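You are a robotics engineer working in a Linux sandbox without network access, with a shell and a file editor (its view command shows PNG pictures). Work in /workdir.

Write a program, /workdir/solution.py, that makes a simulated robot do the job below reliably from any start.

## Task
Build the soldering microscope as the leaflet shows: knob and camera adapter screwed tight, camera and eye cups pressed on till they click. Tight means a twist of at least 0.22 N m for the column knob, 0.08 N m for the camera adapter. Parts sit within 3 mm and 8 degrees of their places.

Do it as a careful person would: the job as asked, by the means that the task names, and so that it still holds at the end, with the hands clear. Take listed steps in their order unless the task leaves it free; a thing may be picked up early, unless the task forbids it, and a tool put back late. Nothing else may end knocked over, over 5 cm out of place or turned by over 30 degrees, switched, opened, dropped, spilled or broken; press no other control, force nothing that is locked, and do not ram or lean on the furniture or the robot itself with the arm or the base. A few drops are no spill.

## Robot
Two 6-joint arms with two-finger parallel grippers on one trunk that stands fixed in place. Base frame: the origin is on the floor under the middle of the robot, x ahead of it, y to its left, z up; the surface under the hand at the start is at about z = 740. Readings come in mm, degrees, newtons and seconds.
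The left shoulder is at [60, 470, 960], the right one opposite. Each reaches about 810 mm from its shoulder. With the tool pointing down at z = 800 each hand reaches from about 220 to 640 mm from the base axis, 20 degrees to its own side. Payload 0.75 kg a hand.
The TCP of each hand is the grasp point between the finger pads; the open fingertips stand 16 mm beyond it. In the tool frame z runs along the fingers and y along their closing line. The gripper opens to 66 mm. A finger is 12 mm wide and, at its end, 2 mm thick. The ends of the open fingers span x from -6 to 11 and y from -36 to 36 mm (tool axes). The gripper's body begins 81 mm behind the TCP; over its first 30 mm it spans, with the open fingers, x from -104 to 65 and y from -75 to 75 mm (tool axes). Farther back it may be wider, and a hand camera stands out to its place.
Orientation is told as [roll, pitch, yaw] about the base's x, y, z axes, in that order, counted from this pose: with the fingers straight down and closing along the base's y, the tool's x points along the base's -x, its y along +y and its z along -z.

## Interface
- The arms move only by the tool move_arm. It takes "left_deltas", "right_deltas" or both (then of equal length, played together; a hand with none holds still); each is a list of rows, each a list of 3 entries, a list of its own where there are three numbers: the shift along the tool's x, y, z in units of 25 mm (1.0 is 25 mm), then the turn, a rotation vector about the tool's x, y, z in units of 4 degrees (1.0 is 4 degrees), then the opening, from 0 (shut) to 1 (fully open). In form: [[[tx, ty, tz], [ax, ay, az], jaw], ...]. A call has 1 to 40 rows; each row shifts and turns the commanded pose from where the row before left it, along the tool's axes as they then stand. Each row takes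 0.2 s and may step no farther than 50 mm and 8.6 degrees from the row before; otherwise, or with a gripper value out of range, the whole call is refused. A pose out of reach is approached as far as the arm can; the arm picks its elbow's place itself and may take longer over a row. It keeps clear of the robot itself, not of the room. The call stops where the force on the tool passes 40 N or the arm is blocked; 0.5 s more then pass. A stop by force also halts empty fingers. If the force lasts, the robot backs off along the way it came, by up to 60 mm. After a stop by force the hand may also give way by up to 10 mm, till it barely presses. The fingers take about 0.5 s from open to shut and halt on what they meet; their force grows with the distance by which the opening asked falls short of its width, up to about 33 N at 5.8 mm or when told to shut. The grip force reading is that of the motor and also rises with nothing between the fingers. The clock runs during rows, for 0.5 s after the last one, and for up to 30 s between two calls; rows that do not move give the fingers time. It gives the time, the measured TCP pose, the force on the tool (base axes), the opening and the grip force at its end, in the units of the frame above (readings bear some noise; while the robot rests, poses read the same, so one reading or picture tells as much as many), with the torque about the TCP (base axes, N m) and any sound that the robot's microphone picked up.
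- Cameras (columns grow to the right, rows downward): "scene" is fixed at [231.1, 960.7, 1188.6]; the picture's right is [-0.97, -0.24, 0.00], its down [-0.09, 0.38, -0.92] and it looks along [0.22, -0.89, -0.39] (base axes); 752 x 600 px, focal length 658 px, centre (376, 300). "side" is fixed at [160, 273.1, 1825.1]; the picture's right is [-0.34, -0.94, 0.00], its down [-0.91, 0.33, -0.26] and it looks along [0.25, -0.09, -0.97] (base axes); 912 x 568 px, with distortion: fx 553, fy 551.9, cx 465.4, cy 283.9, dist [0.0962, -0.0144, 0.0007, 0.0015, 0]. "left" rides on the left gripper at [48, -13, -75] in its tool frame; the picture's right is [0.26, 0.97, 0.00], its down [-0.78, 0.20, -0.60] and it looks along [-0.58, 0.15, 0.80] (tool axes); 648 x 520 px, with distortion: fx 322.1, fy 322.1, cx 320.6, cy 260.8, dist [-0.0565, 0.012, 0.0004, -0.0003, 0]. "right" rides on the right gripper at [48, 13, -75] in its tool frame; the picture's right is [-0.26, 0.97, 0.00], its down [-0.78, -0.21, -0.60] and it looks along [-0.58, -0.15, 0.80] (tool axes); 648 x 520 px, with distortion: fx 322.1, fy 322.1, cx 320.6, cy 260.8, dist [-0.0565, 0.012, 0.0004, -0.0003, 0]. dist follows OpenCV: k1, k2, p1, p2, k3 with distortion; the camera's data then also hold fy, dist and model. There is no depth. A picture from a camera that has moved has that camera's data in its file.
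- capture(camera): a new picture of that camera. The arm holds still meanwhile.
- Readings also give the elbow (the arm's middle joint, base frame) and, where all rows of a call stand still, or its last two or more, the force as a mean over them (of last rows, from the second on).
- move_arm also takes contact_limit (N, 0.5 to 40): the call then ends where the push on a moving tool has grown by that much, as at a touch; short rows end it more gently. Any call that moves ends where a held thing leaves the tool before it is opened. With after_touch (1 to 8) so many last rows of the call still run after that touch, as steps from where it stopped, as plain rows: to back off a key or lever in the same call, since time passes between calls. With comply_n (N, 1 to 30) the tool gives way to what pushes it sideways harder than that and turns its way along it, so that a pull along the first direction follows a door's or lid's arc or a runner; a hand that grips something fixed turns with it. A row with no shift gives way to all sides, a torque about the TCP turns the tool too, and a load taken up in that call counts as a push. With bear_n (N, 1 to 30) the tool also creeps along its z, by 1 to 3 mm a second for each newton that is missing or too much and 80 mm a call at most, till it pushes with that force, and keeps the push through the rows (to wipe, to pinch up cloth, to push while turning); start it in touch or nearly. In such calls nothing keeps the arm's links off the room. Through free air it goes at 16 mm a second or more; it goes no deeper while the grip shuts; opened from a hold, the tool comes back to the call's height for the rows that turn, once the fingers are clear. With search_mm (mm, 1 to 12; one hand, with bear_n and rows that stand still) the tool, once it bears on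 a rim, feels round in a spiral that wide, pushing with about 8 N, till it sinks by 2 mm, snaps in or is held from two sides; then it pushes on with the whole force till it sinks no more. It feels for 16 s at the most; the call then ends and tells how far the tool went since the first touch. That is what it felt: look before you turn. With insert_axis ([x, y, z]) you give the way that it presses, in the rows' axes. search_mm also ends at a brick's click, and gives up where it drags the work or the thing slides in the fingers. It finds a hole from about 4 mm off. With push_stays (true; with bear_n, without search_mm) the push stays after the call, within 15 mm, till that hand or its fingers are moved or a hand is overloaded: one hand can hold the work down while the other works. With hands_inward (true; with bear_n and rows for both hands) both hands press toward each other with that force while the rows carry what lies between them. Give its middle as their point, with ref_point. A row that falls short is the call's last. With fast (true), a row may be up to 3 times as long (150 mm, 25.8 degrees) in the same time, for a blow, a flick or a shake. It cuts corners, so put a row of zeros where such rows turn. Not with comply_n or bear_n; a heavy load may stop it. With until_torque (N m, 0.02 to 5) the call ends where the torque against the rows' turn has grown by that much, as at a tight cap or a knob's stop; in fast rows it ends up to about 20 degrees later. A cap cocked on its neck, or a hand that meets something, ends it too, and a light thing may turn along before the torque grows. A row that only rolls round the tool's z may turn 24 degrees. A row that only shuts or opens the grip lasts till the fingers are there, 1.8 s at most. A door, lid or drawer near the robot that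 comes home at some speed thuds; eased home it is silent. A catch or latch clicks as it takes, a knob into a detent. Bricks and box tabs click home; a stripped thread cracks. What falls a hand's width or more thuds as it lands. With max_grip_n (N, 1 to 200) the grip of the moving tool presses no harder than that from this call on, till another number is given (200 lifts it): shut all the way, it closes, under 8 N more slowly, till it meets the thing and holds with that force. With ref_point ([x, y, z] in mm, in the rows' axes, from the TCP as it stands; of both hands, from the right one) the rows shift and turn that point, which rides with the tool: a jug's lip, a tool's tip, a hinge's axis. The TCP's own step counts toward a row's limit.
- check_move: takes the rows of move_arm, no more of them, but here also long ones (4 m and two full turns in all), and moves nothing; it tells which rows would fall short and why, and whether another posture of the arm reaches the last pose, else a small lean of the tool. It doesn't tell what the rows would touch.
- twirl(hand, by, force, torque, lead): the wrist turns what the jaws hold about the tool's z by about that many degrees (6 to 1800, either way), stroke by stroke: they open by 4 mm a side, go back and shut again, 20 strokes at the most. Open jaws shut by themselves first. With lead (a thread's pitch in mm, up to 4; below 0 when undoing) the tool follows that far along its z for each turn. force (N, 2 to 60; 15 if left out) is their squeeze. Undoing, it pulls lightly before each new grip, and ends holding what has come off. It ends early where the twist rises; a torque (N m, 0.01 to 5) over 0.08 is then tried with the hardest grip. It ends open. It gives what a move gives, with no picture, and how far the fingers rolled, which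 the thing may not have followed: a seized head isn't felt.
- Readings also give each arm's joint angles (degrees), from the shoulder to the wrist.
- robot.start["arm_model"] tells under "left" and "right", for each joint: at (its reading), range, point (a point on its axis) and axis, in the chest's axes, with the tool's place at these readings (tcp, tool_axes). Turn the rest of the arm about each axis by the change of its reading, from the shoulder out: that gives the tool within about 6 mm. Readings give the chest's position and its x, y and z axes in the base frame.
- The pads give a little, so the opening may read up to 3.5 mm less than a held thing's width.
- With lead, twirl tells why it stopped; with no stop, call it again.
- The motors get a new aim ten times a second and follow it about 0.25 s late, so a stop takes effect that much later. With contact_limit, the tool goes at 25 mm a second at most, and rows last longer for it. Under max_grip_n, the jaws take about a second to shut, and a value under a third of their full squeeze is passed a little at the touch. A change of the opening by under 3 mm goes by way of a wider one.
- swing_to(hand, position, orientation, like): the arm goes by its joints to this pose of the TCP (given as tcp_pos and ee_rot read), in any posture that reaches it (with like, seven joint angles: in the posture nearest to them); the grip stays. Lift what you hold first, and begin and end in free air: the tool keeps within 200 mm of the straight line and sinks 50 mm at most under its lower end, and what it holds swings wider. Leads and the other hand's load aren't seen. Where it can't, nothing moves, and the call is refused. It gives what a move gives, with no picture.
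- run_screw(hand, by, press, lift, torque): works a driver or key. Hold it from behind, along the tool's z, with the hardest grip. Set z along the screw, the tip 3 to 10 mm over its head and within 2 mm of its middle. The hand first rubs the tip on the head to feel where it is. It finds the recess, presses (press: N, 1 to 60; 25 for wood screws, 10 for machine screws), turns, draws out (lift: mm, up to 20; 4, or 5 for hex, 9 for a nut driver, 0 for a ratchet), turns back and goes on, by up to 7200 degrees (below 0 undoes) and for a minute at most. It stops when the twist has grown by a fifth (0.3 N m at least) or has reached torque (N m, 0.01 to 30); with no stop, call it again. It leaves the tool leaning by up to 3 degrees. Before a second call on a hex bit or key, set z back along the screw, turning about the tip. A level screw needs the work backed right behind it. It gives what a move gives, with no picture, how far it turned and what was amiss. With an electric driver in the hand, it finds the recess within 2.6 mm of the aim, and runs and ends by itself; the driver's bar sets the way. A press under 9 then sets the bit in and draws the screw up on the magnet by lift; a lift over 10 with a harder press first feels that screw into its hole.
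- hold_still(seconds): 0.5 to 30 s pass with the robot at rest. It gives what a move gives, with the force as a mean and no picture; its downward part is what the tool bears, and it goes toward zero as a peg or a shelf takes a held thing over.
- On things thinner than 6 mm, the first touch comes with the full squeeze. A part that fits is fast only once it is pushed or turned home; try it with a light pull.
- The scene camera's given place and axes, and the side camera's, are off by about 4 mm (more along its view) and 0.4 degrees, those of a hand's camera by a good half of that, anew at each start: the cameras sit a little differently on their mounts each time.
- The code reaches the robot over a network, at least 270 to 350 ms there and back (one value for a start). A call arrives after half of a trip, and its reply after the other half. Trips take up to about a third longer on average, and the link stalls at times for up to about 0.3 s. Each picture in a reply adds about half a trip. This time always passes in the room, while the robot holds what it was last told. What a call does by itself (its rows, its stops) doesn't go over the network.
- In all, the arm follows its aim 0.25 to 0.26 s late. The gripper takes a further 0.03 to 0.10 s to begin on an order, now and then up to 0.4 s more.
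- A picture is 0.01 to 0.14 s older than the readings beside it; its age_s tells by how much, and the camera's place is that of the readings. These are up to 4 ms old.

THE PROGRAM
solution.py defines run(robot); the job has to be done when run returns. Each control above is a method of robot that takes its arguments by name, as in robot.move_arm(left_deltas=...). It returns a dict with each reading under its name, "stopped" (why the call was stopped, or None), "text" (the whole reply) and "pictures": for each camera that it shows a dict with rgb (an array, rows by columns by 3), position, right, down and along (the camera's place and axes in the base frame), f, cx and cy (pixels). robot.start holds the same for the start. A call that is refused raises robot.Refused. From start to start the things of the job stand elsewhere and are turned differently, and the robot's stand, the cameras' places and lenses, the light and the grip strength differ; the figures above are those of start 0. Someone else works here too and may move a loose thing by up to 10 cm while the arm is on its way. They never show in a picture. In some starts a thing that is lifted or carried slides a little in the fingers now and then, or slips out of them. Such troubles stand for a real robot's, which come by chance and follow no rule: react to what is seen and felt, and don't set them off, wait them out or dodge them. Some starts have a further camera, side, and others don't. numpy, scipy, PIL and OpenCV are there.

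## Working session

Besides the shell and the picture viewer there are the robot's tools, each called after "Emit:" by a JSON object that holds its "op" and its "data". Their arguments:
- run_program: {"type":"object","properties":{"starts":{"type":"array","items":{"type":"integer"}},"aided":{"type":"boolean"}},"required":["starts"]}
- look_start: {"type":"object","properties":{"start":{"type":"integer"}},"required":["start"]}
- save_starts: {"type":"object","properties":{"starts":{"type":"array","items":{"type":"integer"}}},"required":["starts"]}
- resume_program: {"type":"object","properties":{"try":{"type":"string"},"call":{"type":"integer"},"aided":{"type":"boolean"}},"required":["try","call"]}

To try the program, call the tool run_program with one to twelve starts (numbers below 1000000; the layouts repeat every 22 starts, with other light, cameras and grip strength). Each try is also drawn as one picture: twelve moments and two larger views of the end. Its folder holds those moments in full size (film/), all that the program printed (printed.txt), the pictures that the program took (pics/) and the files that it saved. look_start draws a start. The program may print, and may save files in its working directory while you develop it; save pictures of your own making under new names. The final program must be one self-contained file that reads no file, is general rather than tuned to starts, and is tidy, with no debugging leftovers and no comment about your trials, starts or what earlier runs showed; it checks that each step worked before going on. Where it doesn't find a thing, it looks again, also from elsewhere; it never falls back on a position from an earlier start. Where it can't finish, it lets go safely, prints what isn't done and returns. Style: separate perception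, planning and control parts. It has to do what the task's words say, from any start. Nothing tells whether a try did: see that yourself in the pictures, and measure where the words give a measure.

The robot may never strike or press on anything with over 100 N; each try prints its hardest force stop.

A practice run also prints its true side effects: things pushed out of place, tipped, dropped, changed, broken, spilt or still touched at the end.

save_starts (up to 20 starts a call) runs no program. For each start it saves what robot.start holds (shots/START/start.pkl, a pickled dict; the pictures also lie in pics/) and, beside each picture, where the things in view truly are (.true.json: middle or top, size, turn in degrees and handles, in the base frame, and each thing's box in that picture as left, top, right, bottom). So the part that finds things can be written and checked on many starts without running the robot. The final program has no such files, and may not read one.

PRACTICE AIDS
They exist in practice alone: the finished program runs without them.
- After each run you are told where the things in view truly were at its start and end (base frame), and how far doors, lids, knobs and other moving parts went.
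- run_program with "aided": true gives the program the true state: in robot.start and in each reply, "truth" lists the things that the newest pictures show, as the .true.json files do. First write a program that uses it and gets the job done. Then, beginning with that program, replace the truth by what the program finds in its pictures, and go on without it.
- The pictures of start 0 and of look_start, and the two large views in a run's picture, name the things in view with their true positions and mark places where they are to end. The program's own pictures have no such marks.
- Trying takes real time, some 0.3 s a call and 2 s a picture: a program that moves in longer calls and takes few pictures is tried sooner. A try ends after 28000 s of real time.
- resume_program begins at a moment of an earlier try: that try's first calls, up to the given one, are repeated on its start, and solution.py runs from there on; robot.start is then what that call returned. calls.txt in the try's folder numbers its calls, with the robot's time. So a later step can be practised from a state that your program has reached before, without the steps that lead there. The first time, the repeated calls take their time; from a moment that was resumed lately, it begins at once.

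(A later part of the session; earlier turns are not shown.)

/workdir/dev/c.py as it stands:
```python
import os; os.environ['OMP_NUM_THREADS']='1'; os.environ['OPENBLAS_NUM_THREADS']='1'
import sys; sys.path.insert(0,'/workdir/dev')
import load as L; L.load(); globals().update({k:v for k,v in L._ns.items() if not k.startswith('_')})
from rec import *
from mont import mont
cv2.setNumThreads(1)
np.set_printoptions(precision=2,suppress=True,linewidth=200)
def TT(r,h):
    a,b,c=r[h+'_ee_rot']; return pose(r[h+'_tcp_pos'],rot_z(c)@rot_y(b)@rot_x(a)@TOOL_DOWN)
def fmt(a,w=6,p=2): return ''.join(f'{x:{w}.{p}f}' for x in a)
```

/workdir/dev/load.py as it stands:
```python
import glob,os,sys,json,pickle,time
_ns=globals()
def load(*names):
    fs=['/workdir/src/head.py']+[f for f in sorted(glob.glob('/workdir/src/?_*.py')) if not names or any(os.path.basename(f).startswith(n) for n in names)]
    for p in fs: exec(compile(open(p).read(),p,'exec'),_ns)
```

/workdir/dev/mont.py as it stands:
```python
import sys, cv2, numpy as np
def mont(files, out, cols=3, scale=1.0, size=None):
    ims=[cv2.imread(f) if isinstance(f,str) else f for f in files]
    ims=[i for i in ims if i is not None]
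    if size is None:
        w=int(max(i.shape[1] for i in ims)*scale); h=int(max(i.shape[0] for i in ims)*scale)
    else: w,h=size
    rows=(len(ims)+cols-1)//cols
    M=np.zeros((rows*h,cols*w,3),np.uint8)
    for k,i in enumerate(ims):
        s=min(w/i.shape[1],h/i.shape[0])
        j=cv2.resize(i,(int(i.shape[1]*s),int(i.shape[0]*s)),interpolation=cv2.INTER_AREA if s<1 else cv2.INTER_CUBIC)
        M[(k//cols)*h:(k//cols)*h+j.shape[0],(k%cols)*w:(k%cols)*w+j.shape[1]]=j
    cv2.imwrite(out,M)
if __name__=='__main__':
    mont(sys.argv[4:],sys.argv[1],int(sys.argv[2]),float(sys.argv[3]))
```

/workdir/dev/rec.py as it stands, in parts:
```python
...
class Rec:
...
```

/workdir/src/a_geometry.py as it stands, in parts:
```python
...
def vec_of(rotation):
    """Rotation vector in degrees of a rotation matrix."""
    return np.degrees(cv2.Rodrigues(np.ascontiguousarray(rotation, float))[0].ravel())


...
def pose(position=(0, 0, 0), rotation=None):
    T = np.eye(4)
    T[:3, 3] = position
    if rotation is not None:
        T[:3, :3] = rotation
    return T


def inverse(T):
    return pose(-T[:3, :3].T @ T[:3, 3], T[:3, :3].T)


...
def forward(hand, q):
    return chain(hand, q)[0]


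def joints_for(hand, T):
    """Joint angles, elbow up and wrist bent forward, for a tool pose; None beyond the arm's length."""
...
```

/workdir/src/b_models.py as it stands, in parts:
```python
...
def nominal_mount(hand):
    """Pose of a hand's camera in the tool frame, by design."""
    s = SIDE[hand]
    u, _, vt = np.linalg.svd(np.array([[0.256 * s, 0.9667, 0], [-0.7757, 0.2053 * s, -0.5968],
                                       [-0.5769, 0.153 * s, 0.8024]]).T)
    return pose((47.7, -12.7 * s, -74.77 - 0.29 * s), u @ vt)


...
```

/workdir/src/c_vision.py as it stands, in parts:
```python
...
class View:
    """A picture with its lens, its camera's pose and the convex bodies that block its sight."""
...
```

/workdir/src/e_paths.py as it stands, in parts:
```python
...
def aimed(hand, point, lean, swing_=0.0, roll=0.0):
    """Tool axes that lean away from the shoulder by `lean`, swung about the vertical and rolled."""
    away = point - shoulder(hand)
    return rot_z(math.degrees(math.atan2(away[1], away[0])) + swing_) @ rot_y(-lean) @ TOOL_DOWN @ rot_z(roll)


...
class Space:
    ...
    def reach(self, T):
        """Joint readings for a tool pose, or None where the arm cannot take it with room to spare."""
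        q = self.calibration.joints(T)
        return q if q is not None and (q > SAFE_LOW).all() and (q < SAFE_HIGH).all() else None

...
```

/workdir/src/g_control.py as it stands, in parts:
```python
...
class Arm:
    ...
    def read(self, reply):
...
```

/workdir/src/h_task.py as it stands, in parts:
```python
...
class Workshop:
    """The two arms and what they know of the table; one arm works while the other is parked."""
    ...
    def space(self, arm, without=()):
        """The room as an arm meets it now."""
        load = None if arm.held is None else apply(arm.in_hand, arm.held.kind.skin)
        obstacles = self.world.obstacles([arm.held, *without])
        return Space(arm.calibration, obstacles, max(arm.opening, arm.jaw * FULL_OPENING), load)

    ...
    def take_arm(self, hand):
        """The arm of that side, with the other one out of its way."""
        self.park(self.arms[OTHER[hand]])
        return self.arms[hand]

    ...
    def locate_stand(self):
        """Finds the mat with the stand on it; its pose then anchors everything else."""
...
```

```bash
cd /workdir; cat runs/010_start13/out.txt
```

```text
joint 5 0.06  -0.07 -0.40 -0.02 -0.06  0.16  0.15 -0.17 -0.22  0.01 -0.03  1.30  1.29  1.26  1.25 | others   0.07  0.11  0.16  0.43  0.15
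joint 0 0.02   0.01  0.04  0.04  0.05  0.06  0.07  0.10  0.11  0.28  0.29  0.30  0.32  0.29  0.31 | others   0.09  0.11  0.35  0.15  0.40
joint 3 0.08   0.28  0.26  0.27  0.26  1.01  1.03  1.04  0.89  0.89  1.11  1.09  1.07 | others   0.04  0.03  0.15  0.18  0.73
joint 4 0.05   0.26  0.27  0.27  0.26  0.25  0.25  0.22  0.34  0.17  0.57  0.45  0.42 | others   0.05  0.02  0.14  0.24  0.21
joint 2 0.03   0.09  0.07  0.13  0.09  0.16  0.43  0.49  0.40  0.40  0.40  0.40  0.48 | others   0.11  0.04  1.10  0.38  1.02
roll
  step   0.01 -0.00  0.03  0.01 -0.02 -0.00
  wigg   0.26 -0.01  0.11 -0.85 -0.33  0.53
  wigg   0.28 -0.08  0.18 -0.90 -0.04  0.79
  step   0.28 -0.08  0.18 -0.90 -0.04  0.79
  wigg   0.29 -0.08  0.16 -1.56 -0.20  1.14
  wigg   0.31 -0.09  0.16 -1.59 -0.21  1.18
j2
  step  -0.09  0.03 -0.06  0.18  0.19 -0.21
  wigg  -0.07  0.02 -0.07  0.06  0.29 -0.08
  wigg  -0.08  0.03 -0.09  0.05  0.31 -0.07
  step  -0.43  0.00 -0.03  1.48  0.61 -1.54
  wigg  -0.42  0.02 -0.09  1.33  0.74 -1.39
  wigg  -0.41  0.03 -0.13  1.31  0.77 -1.36
roll
  step   0.12  0.01  0.08 -0.68 -0.62  0.41
  wigg   0.14 -0.01  0.09 -1.24 -0.38  0.87
  wigg   0.15 -0.01  0.12 -1.24 -0.40  0.87
  step   0.16 -0.02  0.14 -1.24 -0.41  0.88
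  wigg   0.16 -0.04  0.16 -1.25 -0.42  0.89
  wigg   0.25 -0.00  0.12 -1.42 -0.69  1.26
j2
  step  -0.31  0.03 -0.06  1.26  0.44 -1.27
  wigg  -0.28 -0.00 -0.05  1.12  0.54 -1.11
  wigg  -0.30  0.01 -0.11  1.11  0.59 -1.10
  step  -0.31  0.03 -0.17  1.09  0.63 -1.08
  wigg  -0.36  0.05 -0.22  1.21  0.71 -1.31
  wigg  -0.32  0.04 -0.23  0.96  0.68 -1.05
```

```bash
cd /workdir; cat > solution.py <<'E'
import sys; sys.path.insert(0,'/workdir/dev')
from c import *
def run(robot):
    rb=Rec(robot); f=open('out.txt','w'); P=lambda *a:print(*a,file=f,flush=True)
    w=Workshop(rb); w.locate_stand(); h='right'; arm=w.take_arm(h)
    p=np.array([470,-150,950.]); T=pose(p,aimed(h,p,40,10)); w.go(arm,w.space(arm).reach(T))
    S={'c':arm.q.copy()}
    def do(dqs,rest=1):
        rows=[]
        for d in dqs:
            st=inverse(forward(h,S['c']))@forward(h,S['c']+d); S['c']=S['c']+d; rows.append([(st[:3,3]/25).tolist(),(vec_of(st[:3,:3])/4).tolist(),1.])
        arm.read(rb.move_arm(right_deltas=rows+[[[0,0,0],[0,0,0],1.]]*rest))
    def pq(): return joints_for(h,View(robot.capture(camera=h)['pictures'][h]).pose@inverse(nominal_mount(h)))
    E=np.eye(6); P(arm.q)
    for j,st,n in((5,.1,28),(4,.1,24),(3,.15,24)):
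        q0=pq(); out=[]; F=[]
        for k in range(n): do([E[j]*st]); out.append(pq()-q0); F.append(np.r_[arm.force,arm.torque*10])
        out=np.array(out); P('joint',j,st)
        for i in (0,2,3,4,5): P(' q',i,fmt(out[:,i]))
        for i in range(6): P(' F',i,fmt(np.array(F)[:,i],6,1))
E
```

```text
(no output)
```

Emit:
{"op": "run_program", "data": {"starts": [13]}}

```text
start 13: the program ran to its end; ended at 144 s after 157 calls; force stops 0; side effects: none; picture: runs/011_start13/film.png
truly, at the start (base frame, mm): blue stage plate middle [328.0, 231.0, 753.0], turned -63.0 degrees; stage clip middle [386.0, 118.0, 757.0], turned -75.0 degrees; stage clip middle [274.0, 4.0, 748.0], turned 161.0 degrees; yellow spot lamp middle [411.0, 32.0, 782.0], turned 166.0 degrees; yellow spot lamp middle [320.0, -199.0, 782.0], turned -65.0 degrees; ring light middle [510.0, 105.0, 761.0], turned -90.0 degrees; red guard lens middle [717.0, -356.0, 750.0], turned 169.0 degrees; brass spacer sleeve middle [280.0, -471.0, 757.0], turned 122.0 degrees; focus arm middle [457.0, 278.0, 771.0], turned -162.0 degrees; black column washer middle [322.0, -372.0, 758.0], turned -90.0 degrees; zoom body middle [401.0, -296.0, 788.0], turned -134.0 degrees; prism head middle [571.0, -502.0, 781.0], turned -2.0 degrees; eyepiece middle [643.0, -285.0, 764.0], turned 95.0 degrees; eyepiece middle [293.0, -568.0, 764.0], turned 4.0 degrees; column knob middle [576.0, -301.0, 761.0], turned -109.0 degrees; camera adapter middle [493.0, -366.0, 768.0], turned 2.0 degrees
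truly, at the end (base frame, mm): blue stage plate middle [328.0, 231.0, 753.0], turned -63.0 degrees; stage clip middle [386.0, 118.0, 757.0], turned -75.0 degrees; stage clip middle [274.0, 4.0, 748.0], turned 161.0 degrees; yellow spot lamp middle [411.0, 32.0, 782.0], turned 166.0 degrees; yellow spot lamp middle [320.0, -199.0, 782.0], turned -65.0 degrees; ring light middle [510.0, 105.0, 761.0], turned -90.0 degrees; red guard lens middle [717.0, -356.0, 750.0], turned 169.0 degrees; brass spacer sleeve middle [280.0, -471.0, 757.0], turned 122.0 degrees; focus arm middle [457.0, 278.0, 771.0], turned -162.0 degrees; black column washer middle [322.0, -372.0, 758.0], turned -90.0 degrees; zoom body middle [401.0, -296.0, 788.0], turned -134.0 degrees; prism head middle [571.0, -502.0, 781.0], turned -2.0 degrees; eyepiece middle [643.0, -285.0, 764.0], turned 95.0 degrees; eyepiece middle [293.0, -568.0, 764.0], turned 4.0 degrees; column knob middle [576.0, -301.0, 761.0], turned -109.0 degrees; camera adapter middle [493.0, -366.0, 768.0], turned 2.0 degrees
```

```bash
cd /workdir; cat runs/011_start13/out.txt
```

```text
[ 34.71  13.29 104.03  20.84  25.37 -29.  ]
joint 5 0.1
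 q 0  -0.01  0.00 -0.00 -0.05 -0.06 -0.08 -0.09 -0.10 -0.12 -0.12 -0.14 -0.16 -0.16 -0.15 -0.15 -0.15 -0.16 -0.17 -0.15 -0.20 -0.21 -0.22 -0.23 -0.19 -0.19 -0.19 -0.22 -0.20
 q 2   0.04  0.12  0.15  0.17  0.18  0.20  0.20  0.15  0.15  0.20  0.21  0.20  0.20  0.20  0.17  0.14  0.13  0.11  0.09  0.06  0.07  0.06  0.07  0.13  0.13  0.13  0.09  0.15
 q 3  -0.01  0.06  0.05  0.36  0.36  0.37  0.36  0.29  0.32  0.57  0.57  0.59  0.57 -0.09 -0.10 -0.11 -0.10 -0.09 -0.12  0.66  0.67  0.67  0.68  0.02  0.01 -0.00  0.06  0.03
 q 4   0.01 -0.04 -0.04 -0.01 -0.00 -0.00  0.01  0.04  0.04  0.16  0.17  0.18  0.19  0.26  0.28  0.29  0.28  0.29  0.30  0.30  0.30  0.30  0.29  0.27  0.27  0.28 -0.04  0.04
 q 5   0.01 -0.02 -0.01 -0.12 -0.11 -0.12 -0.11 -0.04 -0.07 -0.11 -0.10 -0.11 -0.08  1.33  1.34  1.35  1.33  1.33  1.37  1.25  1.25  1.25  1.23  1.88  1.92  1.93  2.00  2.50
 F 0   -0.9  -0.4  -0.6  -0.1  -1.0  -1.9  -1.1  -2.1  -1.6  -1.4  -2.5  -1.7  -2.1  -1.4  -1.8  -2.5  -1.8  -2.1  -2.8   0.7  -0.1  -1.4  -1.3  -1.0  -0.8  -0.2   2.3  -0.8
 F 1   -0.1   0.3  -0.5   0.3  -0.2  -0.8  -0.6   0.0  -0.9   0.0   0.4  -1.0  -0.7  -2.1  -2.0  -1.9  -1.2  -1.7  -1.0   0.7   1.0  -0.4   0.4  -1.2  -0.8  -0.5   1.2  -1.1
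 F 2    0.9   1.0   0.6   1.7   1.4   2.1   0.3   0.4   1.7   0.7   1.1   0.1   0.8   0.3  -0.3  -0.7   0.0   0.6   0.6   0.6   1.7   1.4   1.3   0.9  -0.4   0.6  -0.1   0.4
 F 3    0.4   0.7   0.5  -0.3  -0.4  -0.1  -0.5  -0.2   0.1  -0.3  -0.1   0.1  -0.5   0.4   0.8   0.3   0.1   0.5   0.2  -0.4  -0.8  -0.3  -0.5   0.5   0.3   0.2  -0.8   0.8
 F 4   -0.1  -0.2  -0.1  -0.7  -0.6  -0.5  -0.6  -0.4  -0.6  -0.9  -0.9  -0.8  -0.9  -0.6  -0.8  -0.8  -0.5  -0.6  -0.6   1.0   0.8   0.8   0.9  -0.4  -0.2   0.1   0.4  -0.7
 F 5   -0.8  -0.9  -1.0   0.1   0.1   0.0   0.2  -0.2   0.2   0.4   0.2   0.2   0.5   0.3   0.2   0.1  -0.1  -0.2  -0.1   0.1   0.3  -0.1   0.3   0.0   0.4   0.0   0.8  -0.1
joint 4 0.1
 q 0  -0.01 -0.01 -0.01  0.02  0.01  0.01 -0.01 -0.01 -0.01 -0.01 -0.02 -0.02 -0.01 -0.01  0.00  0.02  0.03  0.03  0.04  0.04 -0.00 -0.00 -0.00 -0.00
 q 2  -0.02 -0.02 -0.02  0.13  0.14  0.15  0.08  0.08  0.08  0.08  0.08  0.07  0.09  0.09  0.07  0.04  0.03  0.03  0.01  0.05  0.05  0.02  0.02  0.02
 q 3  -0.04 -0.05 -0.06 -0.16 -0.15 -0.16  0.31  0.31  0.31  0.41  0.32  0.31 -0.00 -0.00 -0.02 -0.41 -0.41 -0.41 -0.43 -0.42 -0.30 -0.29 -0.22 -0.12
 q 4   0.16  0.16  0.16  0.20  0.21  0.21  0.81  0.80  0.81  0.77  0.94  0.96  1.29  1.31  1.31  1.71  1.70  1.71  1.72  1.64  2.31  2.32  2.30  2.25
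 q 5   0.03  0.04  0.06  0.05  0.03  0.04 -0.13 -0.12 -0.12 -0.20 -0.19 -0.18  0.02  0.02  0.04  0.26  0.26  0.26  0.29  0.29  0.21  0.21  0.21  0.20
 F 0   -1.5  -1.2   2.2   0.5   0.6   1.3  -0.4   0.0  -0.5   1.6  -0.3   0.1  -0.9  -0.4  -0.5  -1.3  -2.5  -1.5   1.7   2.5  -2.4  -1.2   0.6   2.5
 F 1   -1.0  -1.1   1.7  -0.4   0.2   0.8   0.1  -0.6   0.3   2.2  -0.9  -0.2  -0.7  -0.8  -1.0  -1.4  -1.1  -1.3   0.8   0.5  -1.0  -1.4  -1.0   0.5
 F 2   -0.1   0.7   1.3  -0.1   0.1  -0.4   0.7   0.6   0.5   0.6  -0.5  -0.5  -0.8  -0.1  -0.7  -1.1   0.0  -0.7  -1.0   0.3  -0.7  -0.4   1.0   0.1
 F 3    0.1   0.4  -0.6   0.7   0.5   1.0   0.1   0.3   0.2  -0.7   0.2   0.3   0.5   0.7   0.6   0.6   0.6   0.7  -0.5  -0.1  -0.5  -0.5  -0.8  -0.9
 F 4   -0.2  -0.6   0.9  -0.6  -0.8  -0.3  -0.6  -0.3  -0.3   0.7  -0.8  -0.6  -0.4  -0.7  -0.7  -0.7  -0.6  -0.5   0.3   1.0  -0.8  -0.8   0.6   0.6
 F 5    0.1   0.3   0.5  -0.1  -0.5  -0.2  -0.3   0.0   0.1   0.1   0.1   0.0   0.1   0.1  -0.1   0.0  -0.3   0.3   0.3   0.9   0.5   0.1   0.6   0.8
joint 3 0.15
 q 0  -0.01 -0.01  0.01  0.04  0.04  0.04  0.01  0.01  0.03  0.04  0.04  0.04  0.08  0.09  0.07  0.07  0.06  0.06  0.07  0.08  0.08  0.05  0.05  0.04
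 q 2   0.02  0.04  0.06  0.10  0.09  0.10  0.06  0.05  0.09  0.07  0.07  0.06  0.00  0.02  0.04  0.01  0.03  0.02  0.04  0.05  0.08  0.07  0.06  0.09
 q 3   0.02  0.03  0.01  1.00  0.99  1.01  0.67  0.61  0.84  0.85  0.85  0.86  1.74  1.74  1.77  2.76  2.79  2.79  2.78  2.69  2.70  3.65  3.65  3.66
 q 4  -0.00 -0.02 -0.08 -0.02 -0.01 -0.01  0.15  0.16  0.23  0.23  0.24  0.23 -0.11 -0.12 -0.12  0.02  0.02  0.02  0.03 -0.22 -0.23 -0.03 -0.02 -0.02
 q 5  -0.02 -0.02  0.04 -0.44 -0.43 -0.45  0.00  0.09  0.34  0.35  0.35  0.39  0.27  0.27  0.23 -0.31 -0.36 -0.35 -0.34  0.08  0.07 -0.44 -0.44 -0.45
 F 0    0.1   0.4   0.7   0.0  -0.8   0.1  -1.3  -0.5  -1.6  -0.5   0.2  -0.8   0.6   0.7   0.2  -0.3  -0.8  -0.6  -0.8   2.0   1.8   0.5   0.3  -0.5
 F 1    1.4   1.0  -1.3   0.5   1.4   1.2  -1.9  -0.2  -0.3  -0.7  -1.2  -0.9   1.4   0.8   0.1   0.6   0.4  -0.3   0.1   0.4  -0.5   1.9   0.4   0.4
 F 2    0.7   1.0  -0.1   0.2   0.6  -0.1  -0.5  -0.3  -0.3  -0.5  -0.8  -0.1   0.8   1.3   0.6   0.4   1.8  -0.6   0.2   0.5  -0.4   0.4  -0.6  -0.7
 F 3   -0.7  -0.6  -0.4  -0.1   0.1   0.0   0.6   0.2  -0.4   0.0  -0.4   0.0  -0.6  -0.3   0.1   0.2   0.1  -0.2  -0.3  -0.2  -0.2   0.1   0.0   0.0
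 F 4    1.0   0.7   0.5  -0.4  -0.8  -0.6  -0.8  -0.6  -0.6  -0.8  -1.0  -1.0  -0.1   0.1   0.2  -0.9  -0.6  -0.2  -0.2   0.9   1.0  -0.6  -0.5  -0.5
 F 5    0.2   0.3   0.2  -0.7  -0.3  -0.5   0.0   0.1   0.3   0.2   0.4   0.5  -0.3  -0.4  -0.4  -0.3  -0.3  -0.2  -0.3   0.4   0.5  -0.4  -0.6  -0.6
```

```bash
cd /workdir; ls; ls src dev runs; wc -l src/*
```

```text
dev
pics
runs
shots
solution.py
src
start0
view
dev:
__pycache__
ba.pkl
ba.py
c.py
f1.py
f2.pkl
f2.py
geo.py
h1.py
k1.py
k2.py
lib.py
load.py
mont.py
pm.py
rec.py
t1.py
t2.py
t3.py
t4.py
t5.py
t6.py
t7.py

runs:
003_start0
005_start13
006_start13
006_start35
007_start13
008_start0
008_start13
009_start13
010_start13
011_start13

src:
a_geometry.py
b_models.py
c_vision.py
d_detect.py
e_paths.py
g_control.py
h_task.py
head.py
  317 src/a_geometry.py
  202 src/b_models.py
  428 src/c_vision.py
   35 src/d_detect.py
   96 src/e_paths.py
  156 src/g_control.py
   96 src/h_task.py
    8 src/head.py
 1338 total
```

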